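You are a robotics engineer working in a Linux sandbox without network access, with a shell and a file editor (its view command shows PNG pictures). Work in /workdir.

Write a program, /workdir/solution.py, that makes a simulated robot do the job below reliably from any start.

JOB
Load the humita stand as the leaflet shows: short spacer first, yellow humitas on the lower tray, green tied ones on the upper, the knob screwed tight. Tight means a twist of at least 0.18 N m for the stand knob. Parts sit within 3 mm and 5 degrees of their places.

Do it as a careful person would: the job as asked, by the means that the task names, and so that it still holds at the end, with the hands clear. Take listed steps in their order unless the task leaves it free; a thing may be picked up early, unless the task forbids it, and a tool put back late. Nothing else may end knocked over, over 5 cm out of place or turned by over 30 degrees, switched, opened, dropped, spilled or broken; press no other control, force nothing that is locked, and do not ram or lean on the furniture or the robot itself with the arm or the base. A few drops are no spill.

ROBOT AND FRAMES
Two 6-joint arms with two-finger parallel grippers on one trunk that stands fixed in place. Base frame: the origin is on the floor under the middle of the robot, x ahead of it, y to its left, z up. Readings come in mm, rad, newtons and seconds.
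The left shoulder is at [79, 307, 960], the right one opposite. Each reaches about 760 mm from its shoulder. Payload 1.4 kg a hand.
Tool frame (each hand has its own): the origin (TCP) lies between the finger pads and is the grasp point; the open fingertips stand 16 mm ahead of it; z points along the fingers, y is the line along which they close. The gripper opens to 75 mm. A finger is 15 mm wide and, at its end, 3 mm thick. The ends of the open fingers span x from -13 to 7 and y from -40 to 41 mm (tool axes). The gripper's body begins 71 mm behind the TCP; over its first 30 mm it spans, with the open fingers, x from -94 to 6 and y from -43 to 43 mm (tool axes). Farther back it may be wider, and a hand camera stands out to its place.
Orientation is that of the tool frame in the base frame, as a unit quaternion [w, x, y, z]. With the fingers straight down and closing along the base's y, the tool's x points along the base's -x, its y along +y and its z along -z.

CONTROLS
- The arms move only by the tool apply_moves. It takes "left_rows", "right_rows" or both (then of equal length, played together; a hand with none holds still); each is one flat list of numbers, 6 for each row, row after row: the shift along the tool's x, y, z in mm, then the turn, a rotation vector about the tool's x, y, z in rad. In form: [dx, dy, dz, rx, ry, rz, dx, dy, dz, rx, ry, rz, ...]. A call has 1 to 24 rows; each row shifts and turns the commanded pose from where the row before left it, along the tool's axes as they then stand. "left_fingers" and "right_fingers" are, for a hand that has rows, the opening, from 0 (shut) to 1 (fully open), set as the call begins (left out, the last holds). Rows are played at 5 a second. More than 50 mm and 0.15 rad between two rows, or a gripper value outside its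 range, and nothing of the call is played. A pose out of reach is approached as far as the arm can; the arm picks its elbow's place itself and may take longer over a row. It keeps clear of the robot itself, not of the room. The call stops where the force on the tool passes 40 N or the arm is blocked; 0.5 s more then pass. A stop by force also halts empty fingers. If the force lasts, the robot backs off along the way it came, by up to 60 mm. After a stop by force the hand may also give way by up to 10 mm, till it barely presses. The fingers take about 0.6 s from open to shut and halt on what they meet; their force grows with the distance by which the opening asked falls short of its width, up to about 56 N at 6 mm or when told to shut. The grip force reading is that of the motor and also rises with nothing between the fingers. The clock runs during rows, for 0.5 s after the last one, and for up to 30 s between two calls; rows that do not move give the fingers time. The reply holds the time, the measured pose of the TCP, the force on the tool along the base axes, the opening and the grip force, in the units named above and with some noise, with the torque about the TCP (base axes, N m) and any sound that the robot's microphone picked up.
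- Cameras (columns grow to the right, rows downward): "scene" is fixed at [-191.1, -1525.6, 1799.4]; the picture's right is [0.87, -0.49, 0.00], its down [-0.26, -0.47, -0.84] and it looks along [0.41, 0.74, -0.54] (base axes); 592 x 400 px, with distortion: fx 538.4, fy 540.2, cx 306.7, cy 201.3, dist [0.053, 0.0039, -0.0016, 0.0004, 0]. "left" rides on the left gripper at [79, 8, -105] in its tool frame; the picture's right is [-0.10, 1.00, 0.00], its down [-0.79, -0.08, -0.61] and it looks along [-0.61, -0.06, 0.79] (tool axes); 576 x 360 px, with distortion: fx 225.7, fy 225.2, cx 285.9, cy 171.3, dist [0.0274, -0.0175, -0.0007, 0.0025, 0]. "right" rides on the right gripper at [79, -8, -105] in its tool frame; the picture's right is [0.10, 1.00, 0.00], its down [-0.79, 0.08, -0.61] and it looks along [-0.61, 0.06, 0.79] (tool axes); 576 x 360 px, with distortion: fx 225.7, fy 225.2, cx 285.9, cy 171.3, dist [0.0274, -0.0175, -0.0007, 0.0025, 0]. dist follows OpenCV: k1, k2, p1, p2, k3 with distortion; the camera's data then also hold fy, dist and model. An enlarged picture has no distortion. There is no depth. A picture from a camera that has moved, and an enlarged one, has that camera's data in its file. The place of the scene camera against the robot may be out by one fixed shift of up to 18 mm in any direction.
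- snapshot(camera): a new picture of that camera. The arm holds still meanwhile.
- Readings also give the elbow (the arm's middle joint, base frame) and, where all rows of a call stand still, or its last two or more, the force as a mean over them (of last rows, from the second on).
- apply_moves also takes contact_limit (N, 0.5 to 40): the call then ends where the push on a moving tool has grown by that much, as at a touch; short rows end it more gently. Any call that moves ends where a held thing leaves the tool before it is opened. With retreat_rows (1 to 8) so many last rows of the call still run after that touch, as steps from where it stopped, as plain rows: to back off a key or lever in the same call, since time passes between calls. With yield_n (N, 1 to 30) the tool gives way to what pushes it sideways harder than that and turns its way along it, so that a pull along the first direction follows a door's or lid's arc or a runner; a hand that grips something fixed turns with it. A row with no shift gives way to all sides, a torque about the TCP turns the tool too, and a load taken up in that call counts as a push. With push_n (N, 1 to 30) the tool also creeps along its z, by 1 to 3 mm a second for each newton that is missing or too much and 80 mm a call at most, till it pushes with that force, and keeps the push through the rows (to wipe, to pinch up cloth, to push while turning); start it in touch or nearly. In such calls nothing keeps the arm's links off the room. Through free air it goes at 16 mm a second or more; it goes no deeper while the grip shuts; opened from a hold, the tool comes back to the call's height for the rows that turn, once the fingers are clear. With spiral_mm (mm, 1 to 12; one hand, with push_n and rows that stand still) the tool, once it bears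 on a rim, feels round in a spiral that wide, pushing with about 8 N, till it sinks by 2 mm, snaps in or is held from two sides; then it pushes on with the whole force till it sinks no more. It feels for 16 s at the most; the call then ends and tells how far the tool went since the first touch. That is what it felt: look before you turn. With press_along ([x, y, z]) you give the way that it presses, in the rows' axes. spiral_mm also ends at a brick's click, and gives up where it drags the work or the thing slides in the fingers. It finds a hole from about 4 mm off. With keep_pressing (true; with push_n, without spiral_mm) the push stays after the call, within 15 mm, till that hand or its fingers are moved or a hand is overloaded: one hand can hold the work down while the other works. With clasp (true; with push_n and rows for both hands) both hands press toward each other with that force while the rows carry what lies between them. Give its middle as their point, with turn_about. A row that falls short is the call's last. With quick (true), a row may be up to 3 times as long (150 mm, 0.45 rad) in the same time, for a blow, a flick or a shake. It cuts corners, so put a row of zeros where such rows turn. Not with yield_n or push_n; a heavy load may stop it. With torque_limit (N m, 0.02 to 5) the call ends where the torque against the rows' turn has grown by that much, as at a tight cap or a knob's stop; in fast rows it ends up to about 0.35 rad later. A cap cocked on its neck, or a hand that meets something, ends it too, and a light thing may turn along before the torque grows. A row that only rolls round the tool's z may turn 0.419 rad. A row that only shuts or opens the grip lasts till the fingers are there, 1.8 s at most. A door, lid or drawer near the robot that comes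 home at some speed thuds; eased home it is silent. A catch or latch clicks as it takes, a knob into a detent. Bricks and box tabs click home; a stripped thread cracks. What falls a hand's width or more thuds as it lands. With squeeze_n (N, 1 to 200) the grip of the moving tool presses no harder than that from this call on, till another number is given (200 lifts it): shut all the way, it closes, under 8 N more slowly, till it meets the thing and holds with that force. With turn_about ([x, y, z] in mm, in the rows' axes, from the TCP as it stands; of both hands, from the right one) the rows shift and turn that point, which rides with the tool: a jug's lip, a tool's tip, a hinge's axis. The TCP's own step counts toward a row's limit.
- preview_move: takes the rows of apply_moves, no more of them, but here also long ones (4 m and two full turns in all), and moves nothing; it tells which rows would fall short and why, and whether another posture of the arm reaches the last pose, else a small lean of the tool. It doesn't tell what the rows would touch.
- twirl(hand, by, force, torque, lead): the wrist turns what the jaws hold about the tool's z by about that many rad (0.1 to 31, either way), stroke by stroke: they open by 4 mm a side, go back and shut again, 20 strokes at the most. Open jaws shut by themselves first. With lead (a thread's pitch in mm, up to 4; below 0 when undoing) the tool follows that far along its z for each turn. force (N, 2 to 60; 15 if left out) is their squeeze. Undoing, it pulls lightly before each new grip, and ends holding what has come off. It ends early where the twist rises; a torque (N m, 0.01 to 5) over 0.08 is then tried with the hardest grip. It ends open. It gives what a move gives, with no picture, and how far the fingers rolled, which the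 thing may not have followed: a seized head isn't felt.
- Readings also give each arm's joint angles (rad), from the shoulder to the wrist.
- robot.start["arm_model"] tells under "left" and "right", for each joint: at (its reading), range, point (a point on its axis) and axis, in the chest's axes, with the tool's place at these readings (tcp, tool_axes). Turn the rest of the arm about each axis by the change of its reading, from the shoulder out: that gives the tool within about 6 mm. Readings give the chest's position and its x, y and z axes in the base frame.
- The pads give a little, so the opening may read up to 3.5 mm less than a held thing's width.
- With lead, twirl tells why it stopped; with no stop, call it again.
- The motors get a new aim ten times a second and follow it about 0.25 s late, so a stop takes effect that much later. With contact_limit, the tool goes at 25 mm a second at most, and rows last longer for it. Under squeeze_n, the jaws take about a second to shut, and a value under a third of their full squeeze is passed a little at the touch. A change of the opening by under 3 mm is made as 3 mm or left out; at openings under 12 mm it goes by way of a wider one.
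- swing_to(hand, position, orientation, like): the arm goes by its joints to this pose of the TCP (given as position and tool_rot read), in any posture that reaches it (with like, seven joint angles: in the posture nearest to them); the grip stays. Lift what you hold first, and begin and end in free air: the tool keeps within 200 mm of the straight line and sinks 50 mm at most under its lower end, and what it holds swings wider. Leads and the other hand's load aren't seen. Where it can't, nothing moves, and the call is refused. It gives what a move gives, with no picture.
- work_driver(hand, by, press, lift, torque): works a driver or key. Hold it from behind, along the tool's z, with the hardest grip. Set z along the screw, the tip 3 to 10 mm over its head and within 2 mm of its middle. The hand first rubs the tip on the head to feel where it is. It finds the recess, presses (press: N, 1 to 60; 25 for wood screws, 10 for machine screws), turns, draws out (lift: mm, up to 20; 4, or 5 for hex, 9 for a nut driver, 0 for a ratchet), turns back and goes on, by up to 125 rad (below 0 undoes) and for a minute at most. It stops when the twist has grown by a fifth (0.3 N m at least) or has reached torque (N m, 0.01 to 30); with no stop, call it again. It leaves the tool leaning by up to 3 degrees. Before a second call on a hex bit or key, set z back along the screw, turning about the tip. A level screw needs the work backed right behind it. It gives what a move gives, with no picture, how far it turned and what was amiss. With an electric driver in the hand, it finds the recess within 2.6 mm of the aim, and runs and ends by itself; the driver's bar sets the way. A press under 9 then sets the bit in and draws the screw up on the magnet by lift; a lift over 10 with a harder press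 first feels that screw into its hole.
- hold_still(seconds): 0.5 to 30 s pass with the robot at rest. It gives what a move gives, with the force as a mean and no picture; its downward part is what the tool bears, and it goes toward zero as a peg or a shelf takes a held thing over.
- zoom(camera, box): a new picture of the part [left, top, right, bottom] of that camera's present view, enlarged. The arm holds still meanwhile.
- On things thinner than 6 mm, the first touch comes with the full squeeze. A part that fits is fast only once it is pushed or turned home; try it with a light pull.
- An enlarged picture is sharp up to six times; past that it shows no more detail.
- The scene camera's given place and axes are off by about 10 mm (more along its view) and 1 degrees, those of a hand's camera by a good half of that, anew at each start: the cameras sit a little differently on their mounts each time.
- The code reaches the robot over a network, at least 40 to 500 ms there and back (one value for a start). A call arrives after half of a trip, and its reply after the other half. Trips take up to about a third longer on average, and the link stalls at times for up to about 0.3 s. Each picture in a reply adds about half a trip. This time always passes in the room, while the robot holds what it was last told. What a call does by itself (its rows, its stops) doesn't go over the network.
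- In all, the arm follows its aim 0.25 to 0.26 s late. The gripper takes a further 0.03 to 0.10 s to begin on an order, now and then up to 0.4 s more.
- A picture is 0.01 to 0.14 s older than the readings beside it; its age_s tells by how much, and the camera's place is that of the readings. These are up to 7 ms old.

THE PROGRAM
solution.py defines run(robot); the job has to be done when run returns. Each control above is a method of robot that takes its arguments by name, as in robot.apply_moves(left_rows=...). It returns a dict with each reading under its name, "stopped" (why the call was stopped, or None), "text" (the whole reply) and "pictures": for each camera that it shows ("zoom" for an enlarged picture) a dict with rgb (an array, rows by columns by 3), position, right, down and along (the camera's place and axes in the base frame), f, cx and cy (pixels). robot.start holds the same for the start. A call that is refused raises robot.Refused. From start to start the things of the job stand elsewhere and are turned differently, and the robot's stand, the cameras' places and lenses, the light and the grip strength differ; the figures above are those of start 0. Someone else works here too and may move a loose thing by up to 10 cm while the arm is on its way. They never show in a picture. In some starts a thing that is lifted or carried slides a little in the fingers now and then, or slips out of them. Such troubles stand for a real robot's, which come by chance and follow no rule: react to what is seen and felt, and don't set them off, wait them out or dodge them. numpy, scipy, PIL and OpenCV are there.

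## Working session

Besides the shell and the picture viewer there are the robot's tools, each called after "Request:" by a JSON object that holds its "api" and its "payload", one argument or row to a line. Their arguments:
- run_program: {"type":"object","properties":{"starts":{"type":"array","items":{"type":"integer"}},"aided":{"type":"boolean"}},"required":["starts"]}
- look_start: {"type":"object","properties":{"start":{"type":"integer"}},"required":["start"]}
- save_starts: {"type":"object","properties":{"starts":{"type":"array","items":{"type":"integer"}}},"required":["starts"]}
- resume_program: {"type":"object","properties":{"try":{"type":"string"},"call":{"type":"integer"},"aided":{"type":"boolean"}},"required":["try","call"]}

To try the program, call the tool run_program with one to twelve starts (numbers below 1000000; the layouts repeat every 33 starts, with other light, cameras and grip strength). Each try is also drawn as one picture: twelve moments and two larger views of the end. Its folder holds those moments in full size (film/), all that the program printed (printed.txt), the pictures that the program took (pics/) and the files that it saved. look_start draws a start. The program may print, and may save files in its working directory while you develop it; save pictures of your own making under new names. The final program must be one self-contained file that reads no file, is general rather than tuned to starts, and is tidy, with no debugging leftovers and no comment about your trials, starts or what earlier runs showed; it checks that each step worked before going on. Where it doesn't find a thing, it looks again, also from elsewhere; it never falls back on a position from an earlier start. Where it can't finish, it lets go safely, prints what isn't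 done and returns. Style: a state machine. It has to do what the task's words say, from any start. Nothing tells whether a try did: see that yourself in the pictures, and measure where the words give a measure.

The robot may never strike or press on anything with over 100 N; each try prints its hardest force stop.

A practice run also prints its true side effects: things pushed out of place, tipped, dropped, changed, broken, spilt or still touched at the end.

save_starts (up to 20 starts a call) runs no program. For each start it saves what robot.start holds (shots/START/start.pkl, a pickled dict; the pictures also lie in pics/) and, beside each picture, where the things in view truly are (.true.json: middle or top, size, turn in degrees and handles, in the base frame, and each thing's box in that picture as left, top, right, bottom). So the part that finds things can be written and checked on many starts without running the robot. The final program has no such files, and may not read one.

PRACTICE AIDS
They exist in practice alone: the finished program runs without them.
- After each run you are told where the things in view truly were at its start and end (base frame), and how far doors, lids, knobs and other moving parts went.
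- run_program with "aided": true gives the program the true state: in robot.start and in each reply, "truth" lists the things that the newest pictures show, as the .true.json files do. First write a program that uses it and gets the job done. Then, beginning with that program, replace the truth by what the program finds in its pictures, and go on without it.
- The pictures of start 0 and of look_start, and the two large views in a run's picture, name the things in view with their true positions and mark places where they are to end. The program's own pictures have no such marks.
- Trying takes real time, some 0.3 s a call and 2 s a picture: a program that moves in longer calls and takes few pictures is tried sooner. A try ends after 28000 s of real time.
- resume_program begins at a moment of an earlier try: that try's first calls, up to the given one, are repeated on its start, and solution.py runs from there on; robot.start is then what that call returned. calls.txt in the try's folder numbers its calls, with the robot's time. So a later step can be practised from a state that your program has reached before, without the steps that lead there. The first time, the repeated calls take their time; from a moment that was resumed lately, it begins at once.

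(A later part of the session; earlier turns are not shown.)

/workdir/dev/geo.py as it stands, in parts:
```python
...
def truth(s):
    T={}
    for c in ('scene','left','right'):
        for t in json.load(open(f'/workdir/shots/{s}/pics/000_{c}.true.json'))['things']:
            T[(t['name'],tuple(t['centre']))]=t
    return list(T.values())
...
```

```bash
cd /workdir; cat src/p2_arm.py src/p3_views.py
```

```text
# ---------------------------------------------------------------- the arm's true pose

CAMERA_MOUNT = {'left': pose((79.3, 7.7, -104.2), (-0.496, -0.548, 1.602)),
                'right': pose((79.1, -7.7, -104.0), (-0.533, -0.484, 1.4155))}
STIFFNESS = np.array([80, 80, 80, 10, 10, 10.0])                 # N m / rad
FRICTION = np.array([5, 21, 15, 11, 11, 10]) * 1e-3              # lag of a moving joint
BACKLASH = np.array([2.7, 1.5, 0.8, 1.4, 1.8, 0.9]) * 1e-3
MID_POSTURE = np.array([0, 0.7, 1.3, 0.9, 0, 0])


class Calibration:
    """How the true tool and camera poses follow from an arm's joint readings."""

    PARTS = dict(base_turn=[0.015] * 3, base_shift=[15.0] * 3, mount_turn=[0.012] * 3,
                 mount_shift=[4.0] * 3, offset=[1e-4] + [0.045] * 5, gain=[0.005] * 5 + [0.001],
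                 sag=[1e-6, 0.001, 0.001, 0.01, 0.01, 0.003], backlash=[0.0005] * 6)
    SPREAD = np.concatenate(list(PARTS.values()))

    def __init__(self, side, x=None):
        self.side = side
        self.x = np.zeros(len(self.SPREAD)) if x is None else x
        ends = np.cumsum([len(v) for v in self.PARTS.values()])
        self.part = dict(zip(self.PARTS, np.split(self.x * self.SPREAD, ends[:-1])))
        centre = shoulder(side) + (400, 0, -150)
        self.base = pose(centre + self.part['base_shift'], self.part['base_turn']) @ shift(*-centre)
        self.mount = pose(self.part['mount_shift'], self.part['mount_turn']) @ CAMERA_MOUNT[side]

    def torque(self, q):
        """Rough torque of the arm's own weight at each joint."""
        hand = -0.009 * jacobian(self.side, q, (-34, 0, -96))[..., 2, :]
        fore = 2.5 * np.sin(q[..., 1] + q[..., 2] - ELBOW_BEND)
        hand[..., 1] += fore + 6.2 * np.sin(q[..., 1])
        hand[..., 2] += fore
        return hand

    def error(self, q, torque, play):
        p = self.part
        return (p['offset'] + p['gain'] * (q - MID_POSTURE) + p['sag'] * torque
                - (BACKLASH + p['backlash']) * play)

    def tool(self, q, play=0.0, torque=None):
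        torque = self.torque(q) if torque is None else torque
        return self.base @ forward(self.side, q + self.error(q, torque, play))

    def joints(self, T, play=0.0):
        """Joint readings at which the tool truly has pose T."""
        true = inverse(self.side, inv(self.base) @ T)
        q = true - self.part['offset']
        return true - self.error(q, self.torque(q), play)


# ---------------------------------------------------------------- moving an arm

class Trouble(Exception):
    """A step did not work out as it should."""


class Arm:
    """Joint-space control of one soft arm, with its friction and the sag under a load made good."""

    def __init__(self, robot, side):
        self.robot, self.side = robot, side
        self.cal = Calibration(side)
        self.q = None
        self.play = np.zeros(6)             # where each joint sits in its backlash, -1 to 1
        self.weight = 0.0                   # of what the hand holds
        self.held = None
        self.opening = 75.0
        self.read(robot.start)
        self.command = self.q.copy()
        self.bias = np.zeros(6)             # lag beyond the friction, as last seen

    def read(self, reply):
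        side, s = self.side, SIGN[self.side]
        j = reply[side + '_joint angles']
        q = np.array([-s * j[0], j[1], j[3], j[4], -s * (j[5] - np.pi / 2), -s * j[6]])
        J = jacobian(side, q)[:3]
        miss = reply[side + '_position'] - forward(side, q)[:3, 3]
        q += J.T @ np.linalg.solve(J @ J.T + 200.0 ** 2 * np.eye(3), miss)
        if self.q is not None:
            self.play = np.clip(self.play + (q - self.q) / np.maximum(BACKLASH, 0.002), -1, 1)
        self.q = q
        self.force = np.array(reply[side + '_contact_force'])
        self.moment = np.array(reply[side + '_moment'])
        self.width = reply[side + '_gripper_width']
        self.clock = reply['clock']

    @property
    def tool(self):
        return self.cal.tool(self.q, self.play)

    def sag(self, q):
        return self.weight * 1e-3 * jacobian(self.side, q)[..., 2, :] / STIFFNESS

    @property
    def lag(self):
        """How far the command is ahead of the joints, beyond what the load explains."""
        return self.command - self.q - self.sag(self.q)

    def anchor(self):
        """Give the arm an absolute aim, so that the commanded pose is known from here on."""
        T = forward(self.side, self.q)
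        x, y, z, w = Rotation.from_matrix(T[:3, :3]).as_quat()
        self.command = self.q.copy()
        self.read(self.robot.swing_to(hand=self.side, position=T[:3, 3].tolist(),
                                      orientation=[float(w), float(x), float(y), float(z)]))

    def send(self, commands, wait=0, opening=None, **options):
        """Play joint commands as rows. Returns why the robot stopped, or None."""
        steps = []
        for q in commands:
            before = steps[-1] if steps else self.command
            move = inv(forward(self.side, before)) @ forward(self.side, q)
            count = int(max(norm(move[:3, 3]) / 44, norm(turn_of(move)) / 0.135)) + 1
            steps += [before + (q - before) * k / count for k in range(1, count + 1)]
        steps += [steps[-1] if steps else self.command] * wait
        if opening is not None:
            self.opening = opening
            options[self.side + '_fingers'] = float(np.clip(opening / 75, 0, 1))
        for part in np.array_split(steps, (len(steps) + 23) // 24):
            poses = forward(self.side, np.vstack([self.command, part]))
            moves = inv(poses[:-1]) @ poses[1:]
            rows = np.round(np.c_[moves[:, :3, 3], turn_of(moves)], 7)
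            reply = self.robot.apply_moves(**{self.side + '_rows': rows.ravel().tolist()}, **options)
            self.read(reply)
            self.command = part[-1]
            if reply['stopped']:
                self.command = self.q.copy()
                return reply['stopped']
        return None

    def follow(self, waypoints, speed=170.0, wait=0, **options):
        """Move through joint waypoints, starting and ending gently."""
        path = np.vstack([self.q, waypoints])
        fine = np.vstack([np.linspace(a, b, 12, endpoint=False) for a, b in zip(path, path[1:])] + [path[-1]])
        length = np.r_[0, np.cumsum(np.maximum(norm(np.diff(forward(self.side, fine)[:, :3, 3], axis=0), axis=1),
                                               norm(np.diff(fine, axis=0), axis=1) * 200) + 1e-6)]
        count = int(length[-1] / (speed / 5)) + 1
        weights = np.ones(count + 2 * (count > 1))
        weights[0], weights[-1] = 0.6, 0.25
        weights[-2:-1] = 0.6
        marks = np.cumsum(weights) / weights.sum() * length[-1]
        rows = np.stack([np.interp(marks, length, fine[:, j]) for j in range(6)], -1)
        lead, anchor, commands = self.lag, self.q.copy(), []
        for q in rows:
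            moved = np.abs(q - anchor) > 0.0015
            lead = np.where(moved, self.bias + 0.85 * FRICTION * np.sign(q - anchor), lead)
            anchor = np.where(moved, q, anchor)
            commands.append(anchor + lead + self.sag(q))
        return self.send(commands, wait, **options)

    def line(self, T, step=12.0):
        """Joint waypoints along the straight line from the present tool pose to T."""
        start = self.tool
        turn, way = turn_of(inv(start) @ T), T[:3, 3] - start[:3, 3]
        count = int(max(norm(way) / step, norm(turn) / 0.1)) + 1
        poses = np.array([shift(*way * k / count) @ start @ pose(turn=turn * k / count) for k in range(1, count + 1)])
        q = self.cal.joints(poses, self.play)
        heading = np.clip(self.play + (q - self.q) / np.maximum(2 * BACKLASH, 0.004), -1, 1)
        return self.cal.joints(poses, heading)

    def glide(self, T, speed=60.0, wait=0, **options):
        """Move the tool in a straight line."""
        path = self.line(T)
        if joint_room(path).min() < -0.1:
            raise Trouble('a pose is out of reach')
        return self.follow(path, speed, wait, **options)

    def settle(self, T, level=0.5, height=1.5, turn=deg(0.6), point=(0, 0, 0), tries=8):
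        """Correct the tool's pose till a point of it is within the tolerances. True on success."""
        scale = 1 / np.array([level, level, height, turn, turn, turn])
        boost = np.zeros(6)
        for attempt in range(tries + 1):
            now = self.tool
            miss = np.r_[apply(T, point) - apply(now, point), turn_of(T @ inv(now))] * scale
            if max(norm(miss[:2]), abs(miss[2]), norm(miss[3:])) < 1:
                return True
            if attempt == tries:
                return False
            J = jacobian(self.side, self.q, point) * scale[:, None]
            lag, before = self.lag, self.q.copy()
            step = self.best_step(J, miss, lag)
            way = np.sign(step)
            slack = np.maximum(0, way * (self.bias - lag) + 0.8 * FRICTION)
            step += way * BACKLASH * (1 - way * self.play)
            self.send([self.command + step + way * (slack + boost)], wait=1)
            stuck = (way != 0) & (way * (self.q - before) < 0.3 * np.abs(step))
            boost = np.where(stuck, boost + 0.08 * FRICTION, 0)
            moving = (way != 0) & (way * (self.q - before) > 0.0015)
            self.bias += 0.5 * moving * (self.lag - way * FRICTION * 0.9 - self.bias)
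        return False

    def best_step(self, J, miss, lag):
        """Joint step that promises the least miss, given that each joint that moves is a little off."""
        best, best_cost = np.zeros(6), np.inf
        for use in itertools.product((False, True), repeat=6):
            use = np.array(use)
            if not use.any():
                continue
            step = np.zeros(6)
            step[use] = np.linalg.lstsq(J[:, use], miss, rcond=None)[0]
            doubt = np.where(step * (lag - self.bias) > 0, 0.0013, 0.001 + 0.1 * FRICTION) * use
            cost = norm(J @ step - miss) ** 2 + norm(J * doubt) ** 2
            if cost < best_cost:
                best, best_cost = step, cost
        return best

    def rest(self, rows=2, **options):
        return self.send([], rows, **options)


# ---------------------------------------------------------------- pictures

HAND_PICTURE = (576, 360)


class View:
    """One undistorted picture, with the arm's state when it was taken."""

    def __init__(self, picture, arm=None):
        self.rgb = np.asarray(picture['rgb'])
        self.f, self.centre = picture['f'], np.array([picture['cx'], picture['cy']])
        self.size = np.array(self.rgb.shape[1::-1])
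        self.arm = arm
        self.given = shift(*picture['position'])
        U, _, V = np.linalg.svd(np.array([picture['right'], picture['down'], picture['along']]).T)
        self.given[:3, :3] = U @ V
        if arm:
            self.q = inverse(arm.side, self.given @ inv(CAMERA_MOUNT[arm.side]))
            self.play = np.clip(arm.play + (self.q - arm.q) / 0.004, -1, 1)
            self.width = arm.width
        self.update()

    def update(self):
        """Take over the arm's newest calibration."""
        if self.arm:
            self.tool = self.arm.cal.tool(self.q, self.play)
            self.camera = self.tool @ self.arm.cal.mount
        else:
            self.camera = self.given
        self.eye = self.camera[:3, 3]

    def depth(self, points):
        return (np.asarray(points, float) - self.eye) @ self.camera[:3, 2]

    def project(self, points):
        p = (np.asarray(points, float) - self.eye) @ self.camera[:3, :3]
        return self.centre + self.f * p[..., :2] / np.maximum(p[..., 2:], 1.0)

    def ray(self, pixels):
        p = (np.asarray(pixels, float) - self.centre) / self.f
        return np.concatenate([p, np.ones_like(p[..., :1])], -1) @ self.camera[:3, :3].T

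    def inside(self, pixels, margin=1):
        return ((pixels >= margin) & (pixels <= self.size - 1 - margin)).all(-1)

    def flatten(self, image, plane, xs, ys, fill=0):
        """The image as it lies on the z = 0 plane of a pose; rows are ys, columns xs."""
        X, Y = np.meshgrid(xs, ys)
        uv = self.project(apply(plane, np.stack([X, Y, 0 * X], -1))).astype('f4')
        return cv2.remap(image, uv[..., 0], uv[..., 1], cv2.INTER_LINEAR, borderValue=fill)


def photograph(arm, points=None):
    """A picture from the hand's camera, enlarged round the given points."""
    size = np.array(HAND_PICTURE)
    centre, half = size / 2, size / 2
    if points is not None:
        lens = arm.robot.start['pictures'][arm.side]
        p = apply(inv(arm.tool @ arm.cal.mount), points)
        uv = np.clip(lens['f'] * p[:, :2] / np.maximum(p[:, 2:], 1) + (lens['cx'], lens['cy']), 0, size)
        half = size / 2 * np.clip((np.ptp(uv, axis=0) / size).max(), 1 / 6, 1)
        centre = np.clip((uv.min(0) + uv.max(0)) / 2, half, size - half)
    box = np.round(np.r_[centre - half, centre + half]).astype(int)
    return View(arm.robot.zoom(camera=arm.side, box=box.tolist())['pictures']['zoom'], arm)


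# ---------------------------------------------------------------- the trays' holes as a marker

TABLE = 740.0
TRAY_FLOOR = 2.0
HOLES = np.vstack([ring(12.0 * k, TRAY_FLOOR, n) for k, n in enumerate((12, 16, 24, 28, 36, 40, 48, 56), 2)])
HOLE_RADIUS = norm(HOLES[:, :2], axis=1)


def dark_spots(view, plane):
    """Centres of small dark spots on a plane, and a map of the nearness to one (1 mm a cell)."""
    cell, blur = 0.5, 3.0
    axis = np.arange(-175, 175, cell)
    grey = view.flatten(view.rgb.astype('f4').mean(2), plane, axis, axis)
    smooth = cv2.GaussianBlur(np.log(grey + 8), (0, 0), blur)
    xx, yy, xy = (cv2.Sobel(smooth, cv2.CV_32F, *order) / 4 for order in ((2, 0), (0, 2), (1, 1)))
    pit = ((xx + yy) / 2 - np.hypot((xx - yy) / 2, xy)) * blur ** 2
    peaks = (pit == cv2.dilate(pit, np.ones((9, 9)))) & (pit > 0.05)
    peaks[[0, -1]] = peaks[:, [0, -1]] = False
    y, x = np.nonzero(peaks)

    def between(a, b, c):
        return np.clip(0.5 * (a - c) / (a - 2 * b + c - 1e-9), -1, 1)

    spots = np.c_[axis[x] + cell * between(pit[y, x - 1], pit[y, x], pit[y, x + 1]),
                  axis[y] + cell * between(pit[y - 1, x], pit[y, x], pit[y + 1, x])]
    away = cv2.distanceTransform((~peaks).astype('u1'), cv2.DIST_L2, 5) * cell
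    return spots, np.exp(-(away[::2, ::2] / 2.2) ** 2)


def match_holes(spots, nearness, span, scales):
    """Pair the spots with the pattern of holes: (holes found, their spots, the homography)."""
    middle, guesses = len(nearness) // 2, []
    inner = HOLES[HOLE_RADIUS < (61 if len(scales) > 1 else 97), :2]
    for scale, yaw in zip(*grid(scales, deg(np.arange(-45, 45, 3 if len(scales) > 1 else 1.5)))):
        A = scale * spin(2, yaw)[:2, :2]
        votes = sum(nearness[y - span:y + span, x - span:x + span]
                    for x, y in np.round(inner @ A.T).astype(int) + middle)
        y, x = np.unravel_index(votes.argmax(), votes.shape)
        guesses.append((votes.max(), np.block([[A, np.array([[x - span], [y - span]])], [0, 0, 1]])))
    tree, best = cKDTree(spots), (np.zeros(0, int), None, None)
    for _, H in sorted(guesses, key=lambda g: -g[0])[:20]:
        for reach, tolerance in ((49, 4), (61, 3), (73, 3), (85, 2.5), (97, 2), (109, 1.5), (109, 1)):
            holes = HOLES[HOLE_RADIUS < reach, :2]
            away, index = tree.query(cv2.perspectiveTransform(holes[None], H)[0])
            found = np.nonzero(away < tolerance)[0]
            if len(found) < 14:
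                continue
            if reach < 70:
                H[:2] = np.linalg.lstsq(np.c_[holes[found], np.ones(len(found))], spots[index[found]], rcond=None)[0].T
            else:
                better = cv2.findHomography(holes[found], spots[index[found]])[0]
                H = H if better is None else better
        if len(found) > len(best[0]):
            best = (found, spots[index[found]], H)
    return best


def find_tray(view, guess, span=12, least=45):
    """A tray's pose from its holes, and how many were seen; its yaw is the one nearest the guess."""
    plane = guess @ shift(z=TRAY_FLOOR)
    spots, nearness = dark_spots(view, plane)
    if len(spots) < least:
        return None, 0
    found, seen, H = match_holes(spots, nearness, span, (0.93, 1, 1.07) if span > 20 else (1,))
    if len(found) < max(least, 0.4 * (norm(spots, axis=1) < 110).sum()):
        return None, 0
    rays = apply(inv(view.camera) @ plane, np.c_[seen, np.zeros(len(seen))])
    start = guess @ upright(H[0, 2], H[1, 2], 0, np.arctan2(H[1, 0] - H[0, 1], H[0, 0] + H[1, 1]))

    def misses(x):
        p = apply(inv(view.camera) @ start @ pose(x[:3], x[3:] / 100), HOLES[found])
        return (p[:, :2] - rays[:, :2] / rays[:, 2:] * p[:, 2:]).ravel()

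    fit = least_squares(misses, np.zeros(6), loss='soft_l1', f_scale=0.1)
    if np.median(np.abs(fit.fun)) > 0.22:
        return None, 0
    return start @ pose(fit.x[:3], fit.x[3:] / 100), len(found)


class Calibrator:
    """Fits both arms' calibrations, and the poses of trays at rest, to the sightings of those trays."""

    def __init__(self, arms):
        self.arms = arms
        self.markers = []       # [pose, whether it lies flat on the table]
        self.sightings = []     # (view, marker's index, its pose in the camera's frame, holes seen)

    def add_marker(self, T, on_table):
        self.markers.append([upright(*T[:2, 3], TABLE, yaw_of(T)) if on_table else T, on_table])
        return len(self.markers) - 1

    def add(self, view, marker, T, count):
        self.sightings.append((view, marker, inv(view.camera) @ T, count))

    def solve(self):
        """Returns the misses of the sightings, in units of what is usual."""
        size, groups = len(Calibration.SPREAD), []
        for arm in self.arms:
            own = [s for s in self.sightings if s[0].arm is arm]
            if own:
                q, seen = np.array([s[0].q for s in own]), np.array([s[2] for s in own])
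                doubt = np.sqrt(1 + (norm(seen[:, :3, 3], axis=1) / 400) ** 4 + 40 / np.array([s[3] for s in own]))
                groups.append((arm, q, np.array([s[0].play for s in own]), arm.cal.torque(q),
                               [s[1] for s in own], seen, doubt))
        free = np.array([(1, 1, 0, 0, 0, 1) if flat else (1,) * 6 for _, flat in self.markers])

        def markers(x):
            moves = x[size * len(groups):].reshape(-1, 6) * free
            return np.array([T @ pose(m[:3], m[3:] / 200) for (T, _), m in zip(self.markers, moves)])

        def misses(x):
            back, parts = inv(markers(x)), []
            for k, (arm, q, play, torque, index, seen, doubt) in enumerate(groups):
                cal = Calibration(arm.side, x[k * size:(k + 1) * size])
                D = back[index] @ cal.tool(q, play, torque) @ cal.mount @ seen
                turn = np.c_[D[:, 2, 1] - D[:, 1, 2], D[:, 0, 2] - D[:, 2, 0], D[:, 1, 0] - D[:, 0, 1]] / 2
                parts.append(np.c_[D[:, :3, 3] / 0.35, turn / 0.0012] / doubt[:, None])
            return np.vstack(parts)

        def cost(x):
            return np.r_[(misses(x) * trust[:, None]).ravel(), x[:size * len(groups)], x[size * len(groups):] * 1e-3]

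        x = np.concatenate([g[0].cal.x for g in groups] + [np.zeros(free.size)])
        trust = np.ones(len(self.sightings))
        for _ in range(3):
            r = cost(x)
            J = np.array([cost(x + 1e-4 * e) - r for e in np.eye(len(x))]).T / 1e-4
            x = x - np.linalg.lstsq(J, r, rcond=None)[0]
            trust = 1 / np.sqrt(1 + (misses(x) ** 2).mean(1) / 6)
        left = misses(x)
        for marker, T in zip(self.markers, markers(x)):
            marker[0] = T
        for k, group in enumerate(groups):
            group[0].cal = Calibration(group[0].side, x[k * size:(k + 1) * size])
        return left
```

```bash
cd /workdir; cat dev/lib.py dev/geo.py dev/sheet.py dev/e5.py
```

```text
import glob,pickle,sys,json,time
for _f in sorted(glob.glob('/workdir/src/p*.py')): exec(compile(open(_f).read(),_f,'exec'))
np.set_printoptions(precision=2,suppress=True,linewidth=170)
def save(im,name='s.png'): cv2.imwrite('/workdir/dev/'+name,np.ascontiguousarray(im[:,:,::-1]))
def gridded(v,plane,xs,ys,cell,step=10,lab=2):
    im=v.flatten(v.rgb,plane,np.arange(*xs,cell),np.arange(*ys,cell)); ov=im.copy()
    for x in range(int(np.ceil(xs[0]/step))*step,xs[1],step):
        u=int(round((x-xs[0])/cell)); cv2.line(ov,(u,0),(u,im.shape[0]),(255,255,0) if x else (255,0,0),1)
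        if x%(lab*step)==0: cv2.putText(im,str(x),(u+2,12),0,.4,(255,255,0),1); cv2.putText(ov,str(x),(u+2,12),0,.4,(255,255,0),1)
    for y in range(int(np.ceil(ys[0]/step))*step,ys[1],step):
        u=int(round((y-ys[0])/cell)); cv2.line(ov,(0,u),(im.shape[1],u),(255,255,0) if y else (255,0,0),1)
        if y%(lab*step)==0: cv2.putText(im,str(y),(2,u-2),0,.4,(255,255,0),1); cv2.putText(ov,str(y),(2,u-2),0,.4,(255,255,0),1)
    return cv2.addWeighted(im,.72,ov,.28,0)
import pickle,json,numpy as np
np.set_printoptions(precision=2,suppress=True,linewidth=160)
def truth(s):
    T={}
    for c in ('scene','left','right'):
        for t in json.load(open(f'/workdir/shots/{s}/pics/000_{c}.true.json'))['things']:
            T[(t['name'],tuple(t['centre']))]=t
    return list(T.values())
def load(s): return pickle.load(open(f'/workdir/shots/{s}/start.pkl','rb'))
if __name__=='__main__':
  for s in (0,1,7,12):
    d=load(s)
    for side in('left','right'):
        m=d['arm_model'][side]; P=np.array(m['point']);A=np.array(m['axis']);R=np.array(m['tool_axes']).T;t=np.array(m['tcp'])
        M=np.array([A[5],-A[6]]).T; k=np.linalg.lstsq(M,P[6]-P[5],rcond=None)[0]; W=P[5]+k[0]*A[5]
        u=P[3]-P[1]; f=P[4]-P[3]; w=W-P[4]; rad=(P[1]-P[0])*[1,1,0]; rad/=np.linalg.norm(rad)
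        ang=lambda v: np.arctan2(v@rad,v[2])
        print(s,side,P[0],np.linalg.norm((P[1]-P[0])[:2]).round(2),P[1][2],np.array([np.linalg.norm(x) for x in (u,f,w)]),'W in tool',R.T@(W-t),'ang',np.array([ang(u)-m['at'][1],ang(f)-ang(u)-m['at'][3],(ang(w)-ang(f)-m['at'][4]+np.pi)%(2*np.pi)-np.pi])*100,R.T@A[6])
  for s in range(33):
    T=truth(s)
    rr=lambda c:min(np.hypot(c[0]-60,c[1]-300),np.hypot(c[0]-60,c[1]+300))
    g=lambda n:[int(rr(t['centre'])) for t in T if t['name']==n]
    B=sorted([t for t in T if 'board' in t['name']],key=lambda t:t['centre'][1])
    print(s,'foot',g('steamer stand foot'),'tray',g('steamer tray'),'sp',g('short spacer'),g('long spacer'),'knob',g('stand knob'),'hum',max(g('cheese humita')),max(g('sweet humita')),'boards x',B[0]['centre'][0],B[1]['centre'][0],'gap',B[0]['centre'][1]+160,B[1]['centre'][1]-160,'maxtilt',max(t['tilt'] for t in T))
import sys,cv2,numpy as np
def sheet(files,out,cols=3,w=592,h=400):
    ims=[]
    for f in files:
        im=cv2.imread(f); s=min(w/im.shape[1],h/im.shape[0]); im=cv2.resize(im,None,fx=s,fy=s,interpolation=cv2.INTER_CUBIC if s>1 else cv2.INTER_AREA)
        c=np.zeros((h,w,3),np.uint8); c[:im.shape[0],:im.shape[1]]=im[:h,:w]
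        cv2.putText(c,f.split('/')[-1][:-4],(3,14),0,0.5,(0,255,255),1); ims.append(c)
    while len(ims)%cols: ims.append(np.zeros((h,w,3),np.uint8))
    cv2.imwrite(out,np.vstack([np.hstack(ims[i:i+cols]) for i in range(0,len(ims),cols)]))
if __name__=='__main__':
    sheet(sys.argv[5:],sys.argv[1],int(sys.argv[2]),int(sys.argv[3]),int(sys.argv[4]))
import pickle,time
np.set_printoptions(precision=2,suppress=True,linewidth=160)
def things(r,name): return [t for t in r['truth'] if t['name']==name]
def run(robot):
    rng=np.random.default_rng(1)
    A=Arm(robot,'right'); A.anchor(); print('anchor lag',A.lag*1e3)
    t0=time.time(); log=[]
    for n in range(24):
        while 1:
            T=shift(rng.uniform(300,540),rng.uniform(-520,-250),rng.uniform(850,920))@pointing(rng.uniform(-1.3,1.3),rng.uniform(0,.6))
            if joint_room(inverse('right',T))>.1 and joint_room(inverse('right',shift(z=-30)@T))>.1: break
        s=A.follow([A.cal.joints(T)],wait=1)
        e0=A.tool[:3,3]-T[:3,3]; c=A.clock; l=A.lag*1e3
        ok=A.settle(T); e1=A.tool[:3,3]-T[:3,3]; c=A.clock-c
        T2=shift(z=-25)@T
        A.glide(T2,speed=30,wait=1); e2=A.tool[:3,3]-T2[:3,3]
        print(n,s,'arrive',e0,'settle',ok,round(c,1),e1,'down',e2,'bias',A.bias*1e3)
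    print(time.time()-t0,A.clock)
    A.follow([A.cal.joints(shift(430,-330,900)@pointing(0,0))],wait=3)
    v=photograph(A); print(v.f,v.centre,v.size)
    sc=robot.start['pictures']['scene']; S=View(sc)
    for nm,R in (('side',pointing(0,0)),('front',pointing(1.57,0))):
      for op in (75,30):
        T=shift(400,-300,900)@R
        e=S.eye-(T[:3,3]+[0,0,100]); e/=norm(e)
        k=np.cross([0,-1,0],e); T=shift(400,-300,930)@pose(turn=k/norm(k)*np.arccos(-e[1]))@R
        q=A.cal.joints(T); print(q)
        A.follow([q],wait=4,opening=op)
        uv=S.project(apply(A.tool,[-10,0,-85]))
        z=robot.zoom(camera='scene',box=[int(max(0,uv[0]-110)),int(max(0,uv[1]-95)),int(uv[0]+110),int(uv[1]+95)])['pictures']['zoom']
        log.append((z,A.tool,A.q,op))
    pickle.dump(log,open('log.pkl','wb'))
```

View /workdir/start0/pics/000_scene.png

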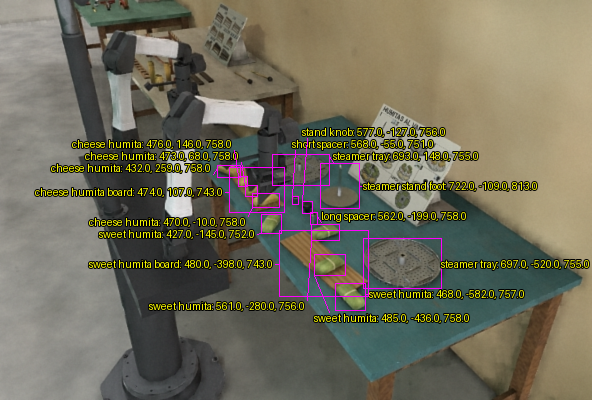

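```bash
cd /workdir; python3 dev/geo.py | tail -33; python3 - <<'E'
import sys; sys.path.insert(0,'dev')
from geo import *
for t in truth(0): print(t)
E
```

```text
0 foot [689] tray [650, 673] sp [563] [512] knob [545] hum 502 501 boards x 480.0 474.0 gap -238.0 -53.0 maxtilt 5
1 foot [639] tray [507, 529] sp [449] [483] knob [469] hum 524 461 boards x 358.0 349.0 gap -114.0 30.0 maxtilt 0
2 foot [556] tray [508, 531] sp [428] [599] knob [449] hum 355 477 boards x 363.0 362.0 gap -66.0 85.0 maxtilt 0
3 foot [606] tray [587, 592] sp [475] [510] knob [478] hum 401 386 boards x 407.0 405.0 gap -96.0 62.0 maxtilt 9
4 foot [628] tray [616, 615] sp [668] [517] knob [737] hum 503 410 boards x 451.0 463.0 gap -134.0 16.0 maxtilt 4
5 foot [684] tray [624, 638] sp [558] [480] knob [535] hum 430 461 boards x 475.0 461.0 gap -178.0 22.0 maxtilt 12
6 foot [629] tray [566, 557] sp [660] [565] knob [457] hum 398 403 boards x 405.0 419.0 gap -90.0 85.0 maxtilt 14
7 foot [695] tray [633, 615] sp [484] [650] knob [572] hum 533 620 boards x 454.0 455.0 gap -77.0 104.0 maxtilt 4
8 foot [678] tray [634, 645] sp [497] [553] knob [486] hum 492 661 boards x 459.0 463.0 gap -228.0 -103.0 maxtilt 15
9 foot [557] tray [544, 547] sp [555] [459] knob [464] hum 417 438 boards x 369.0 363.0 gap -213.0 -57.0 maxtilt 7
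10 foot [589] tray [514, 546] sp [320] [373] knob [423] hum 391 361 boards x 364.0 362.0 gap -63.0 135.0 maxtilt 9
11 foot [568] tray [489, 485] sp [358] [347] knob [402] hum 451 512 boards x 305.0 327.0 gap -17.0 139.0 maxtilt 5
12 foot [487] tray [489, 519] sp [640] [323] knob [401] hum 379 370 boards x 313.0 292.0 gap -199.0 24.0 maxtilt 14
13 foot [671] tray [700, 689] sp [665] [752] knob [530] hum 492 524 boards x 513.0 507.0 gap -250.0 -10.0 maxtilt 4
14 foot [549] tray [524, 517] sp [548] [356] knob [429] hum 453 348 boards x 361.0 356.0 gap -74.0 110.0 maxtilt 6
15 foot [706] tray [660, 638] sp [585] [482] knob [531] hum 612 515 boards x 462.0 452.0 gap -85.0 106.0 maxtilt 7
16 foot [525] tray [540, 543] sp [504] [565] knob [393] hum 648 393 boards x 369.0 377.0 gap -208.0 11.0 maxtilt 13
17 foot [578] tray [585, 595] sp [448] [390] knob [475] hum 485 453 boards x 412.0 416.0 gap -239.0 -80.0 maxtilt 16
18 foot [660] tray [597, 582] sp [532] [499] knob [619] hum 427 379 boards x 413.0 412.0 gap -150.0 35.0 maxtilt 11
19 foot [687] tray [642, 615] sp [403] [422] knob [638] hum 504 529 boards x 465.0 466.0 gap -241.0 -53.0 maxtilt 6
20 foot [647] tray [566, 589] sp [503] [623] knob [398] hum 347 512 boards x 412.0 407.0 gap -35.0 128.0 maxtilt 18
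21 foot [549] tray [544, 537] sp [417] [341] knob [577] hum 479 377 boards x 364.0 366.0 gap -178.0 -18.0 maxtilt 7
22 foot [538] tray [470, 477] sp [338] [465] knob [433] hum 330 336 boards x 333.0 312.0 gap -110.0 35.0 maxtilt 0
23 foot [632] tray [574, 558] sp [409] [587] knob [500] hum 459 381 boards x 405.0 403.0 gap -102.0 70.0 maxtilt 7
24 foot [682] tray [674, 663] sp [535] [696] knob [628] hum 521 501 boards x 512.0 510.0 gap -185.0 -24.0 maxtilt 4
25 foot [655] tray [580, 556] sp [432] [422] knob [463] hum 391 431 boards x 404.0 416.0 gap -140.0 66.0 maxtilt 0
26 foot [657] tray [640, 633] sp [442] [374] knob [638] hum 495 541 boards x 462.0 438.0 gap -235.0 -92.0 maxtilt 7
27 foot [453] tray [491, 494] sp [306] [536] knob [608] hum 382 433 boards x 320.0 315.0 gap -215.0 -104.0 maxtilt 0
28 foot [634] tray [576, 586] sp [500] [513] knob [429] hum 377 379 boards x 415.0 412.0 gap -98.0 85.0 maxtilt 0
29 foot [656] tray [594, 550] sp [546] [584] knob [453] hum 422 411 boards x 402.0 420.0 gap -27.0 183.0 maxtilt 0
30 foot [682] tray [610, 619] sp [568] [383] knob [497] hum 495 446 boards x 468.0 462.0 gap -206.0 -15.0 maxtilt 15
31 foot [519] tray [514, 522] sp [649] [686] knob [530] hum 418 457 boards x 377.0 362.0 gap -82.0 85.0 maxtilt 0
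32 foot [513] tray [475, 471] sp [650] [307] knob [430] hum 293 463 boards x 314.0 300.0 gap -128.0 79.0 maxtilt 11
{'name': 'steamer stand foot', 'centre': [722.0, -109.0, 813.0], 'size': [140.0, 140.0, 146.0], 'yaw': 55.0, 'tilt': 0, 'foot_top_z': [740.0, 886.0], 'box': [315, 234, 348, 279]}
{'name': 'short spacer', 'centre': [568.0, -55.0, 751.0], 'size': [25.0, 24.0, 22.0], 'yaw': 159.0, 'tilt': 0, 'foot_top_z': [740.0, 762.0]}
{'name': 'steamer tray', 'centre': [693.0, 148.0, 755.0], 'size': [238.0, 238.0, 30.0], 'yaw': -177.0, 'tilt': 0, 'foot_top_z': [740.0, 770.0], 'box': [417, 211, 518, 273]}
{'name': 'cheese humita', 'centre': [470.0, -10.0, 758.0], 'size': [90.0, 44.0, 25.0], 'yaw': 1.0, 'tilt': 0, 'foot_top_z': [746.0, 771.0], 'box': [411, 147, 458, 194]}
{'name': 'cheese humita', 'centre': [473.0, 68.0, 758.0], 'size': [90.0, 44.0, 25.0], 'yaw': -6.0, 'tilt': 0, 'foot_top_z': [746.0, 771.0], 'box': [451, 149, 508, 197]}
{'name': 'cheese humita', 'centre': [476.0, 146.0, 758.0], 'size': [90.0, 44.0, 25.0], 'yaw': 0.0, 'tilt': 0, 'foot_top_z': [746.0, 771.0], 'box': [493, 152, 552, 199]}
{'name': 'cheese humita', 'centre': [432.0, 259.0, 758.0], 'size': [90.0, 44.0, 25.0], 'yaw': -63.0, 'tilt': 0, 'foot_top_z': [746.0, 771.0], 'box': [564, 145, 608, 177]}
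{'name': 'long spacer', 'centre': [562.0, -199.0, 758.0], 'size': [25.0, 24.0, 36.0], 'yaw': -172.0, 'tilt': 0, 'foot_top_z': [740.0, 776.0], 'box': [308, 198, 323, 221]}
{'name': 'steamer tray', 'centre': [697.0, -520.0, 755.0], 'size': [238.0, 238.0, 30.0], 'yaw': 5.0, 'tilt': 0, 'foot_top_z': [740.0, 770.0], 'box': [108, 206, 220, 265]}
{'name': 'sweet humita', 'centre': [561.0, -280.0, 756.0], 'size': [90.0, 44.0, 25.0], 'yaw': 4.0, 'tilt': 4, 'foot_top_z': [740.0, 771.0], 'box': [259, 186, 284, 223]}
{'name': 'sweet humita', 'centre': [427.0, -145.0, 752.0], 'size': [90.0, 44.0, 25.0], 'yaw': -138.0, 'tilt': 0, 'foot_top_z': [740.0, 765.0], 'box': [332, 119, 382, 170]}
{'name': 'sweet humita', 'centre': [485.0, -436.0, 758.0], 'size': [90.0, 44.0, 25.0], 'yaw': 10.0, 'tilt': 0, 'foot_top_z': [746.0, 771.0], 'box': [155, 147, 196, 195]}
{'name': 'sweet humita', 'centre': [468.0, -582.0, 757.0], 'size': [90.0, 44.0, 25.0], 'yaw': -85.0, 'tilt': 5, 'foot_top_z': [740.0, 773.0], 'box': [54, 149, 120, 177]}
{'name': 'stand knob', 'centre': [577.0, -127.0, 756.0], 'size': [36.0, 36.0, 33.0], 'yaw': -70.0, 'tilt': 0, 'foot_top_z': [740.0, 773.0], 'box': [341, 206, 347, 226]}
{'name': 'sweet humita board', 'centre': [480.0, -398.0, 743.0], 'size': [320.0, 105.0, 6.0], 'yaw': -82.0, 'tilt': 0, 'foot_top_z': [740.0, 746.0], 'box': [99, 131, 299, 197]}
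{'name': 'cheese humita board', 'centre': [474.0, 107.0, 743.0], 'size': [320.0, 105.0, 6.0], 'yaw': -92.0, 'tilt': 0, 'foot_top_z': [740.0, 746.0], 'box': [393, 140, 589, 198]}
```

```bash
cd /workdir; python3 dev/sheet.py dev/s.png 2 720 450 shots/13/pics/000_left.png shots/13/pics/000_right.png shots/27/pics/000_left.png shots/27/pics/000_right.png
cat > dev/top.py <<'E'
import sys; sys.path.insert(0,'/workdir/dev')
from geo import *
import cv2
def draw(T,s=0.33,title=''):
    im=np.full((int(720*s),int(1400*s),3),255,np.uint8)
    P=lambda x,y:(int((650-y)*s),int((900-x)*s))
    for y in(300,-300):
        for r in (480,620): cv2.circle(im,P(60,y),int(r*s),(215,215,215),1)
    for t in sorted(T,key=lambda t:'board' not in t['name']):
        n=t['name'];c=t['centre'];sz=t['size']
        col=(60,140,230) if 'board' in n else (0,210,230) if 'cheese' in n else (0,150,0) if 'sweet' in n else (0,0,0) if 'knob' in n else (255,0,0) if 'short' in n else (255,0,255) if 'long' in n else (150,150,150)
        if 'humita' in n:
            a=np.radians(t['yaw']);R=np.array([[np.cos(a),-np.sin(a)],[np.sin(a),np.cos(a)]])
            q=np.array([[1,1],[1,-1],[-1,-1],[-1,1]])*np.array(sz[:2])/2@R.T+c[:2]
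            cv2.fillPoly(im,[np.array([P(*p) for p in q])],col)
        else: cv2.circle(im,P(*c[:2]),int(sz[0]/2*s),col,-1 if sz[0]<200 else 1)
    cv2.putText(im,title,(5,15),0,.5,(0,0,255),1); cv2.rectangle(im,(0,0),(im.shape[1]-1,im.shape[0]-1),(0,0,0))
    return im
if __name__=='__main__':
    L=[int(a) for a in sys.argv[1:]]; ims=[draw(truth(s),title=str(s)) for s in L]
    cv2.imwrite('/workdir/dev/m0.png',np.vstack([np.hstack(ims[i:i+3]) for i in range(0,len(ims),3)]))
E
python3 dev/top.py 0 4 7 8 13 15 24 26 1 12 20 29
```

```text
(no output)
```

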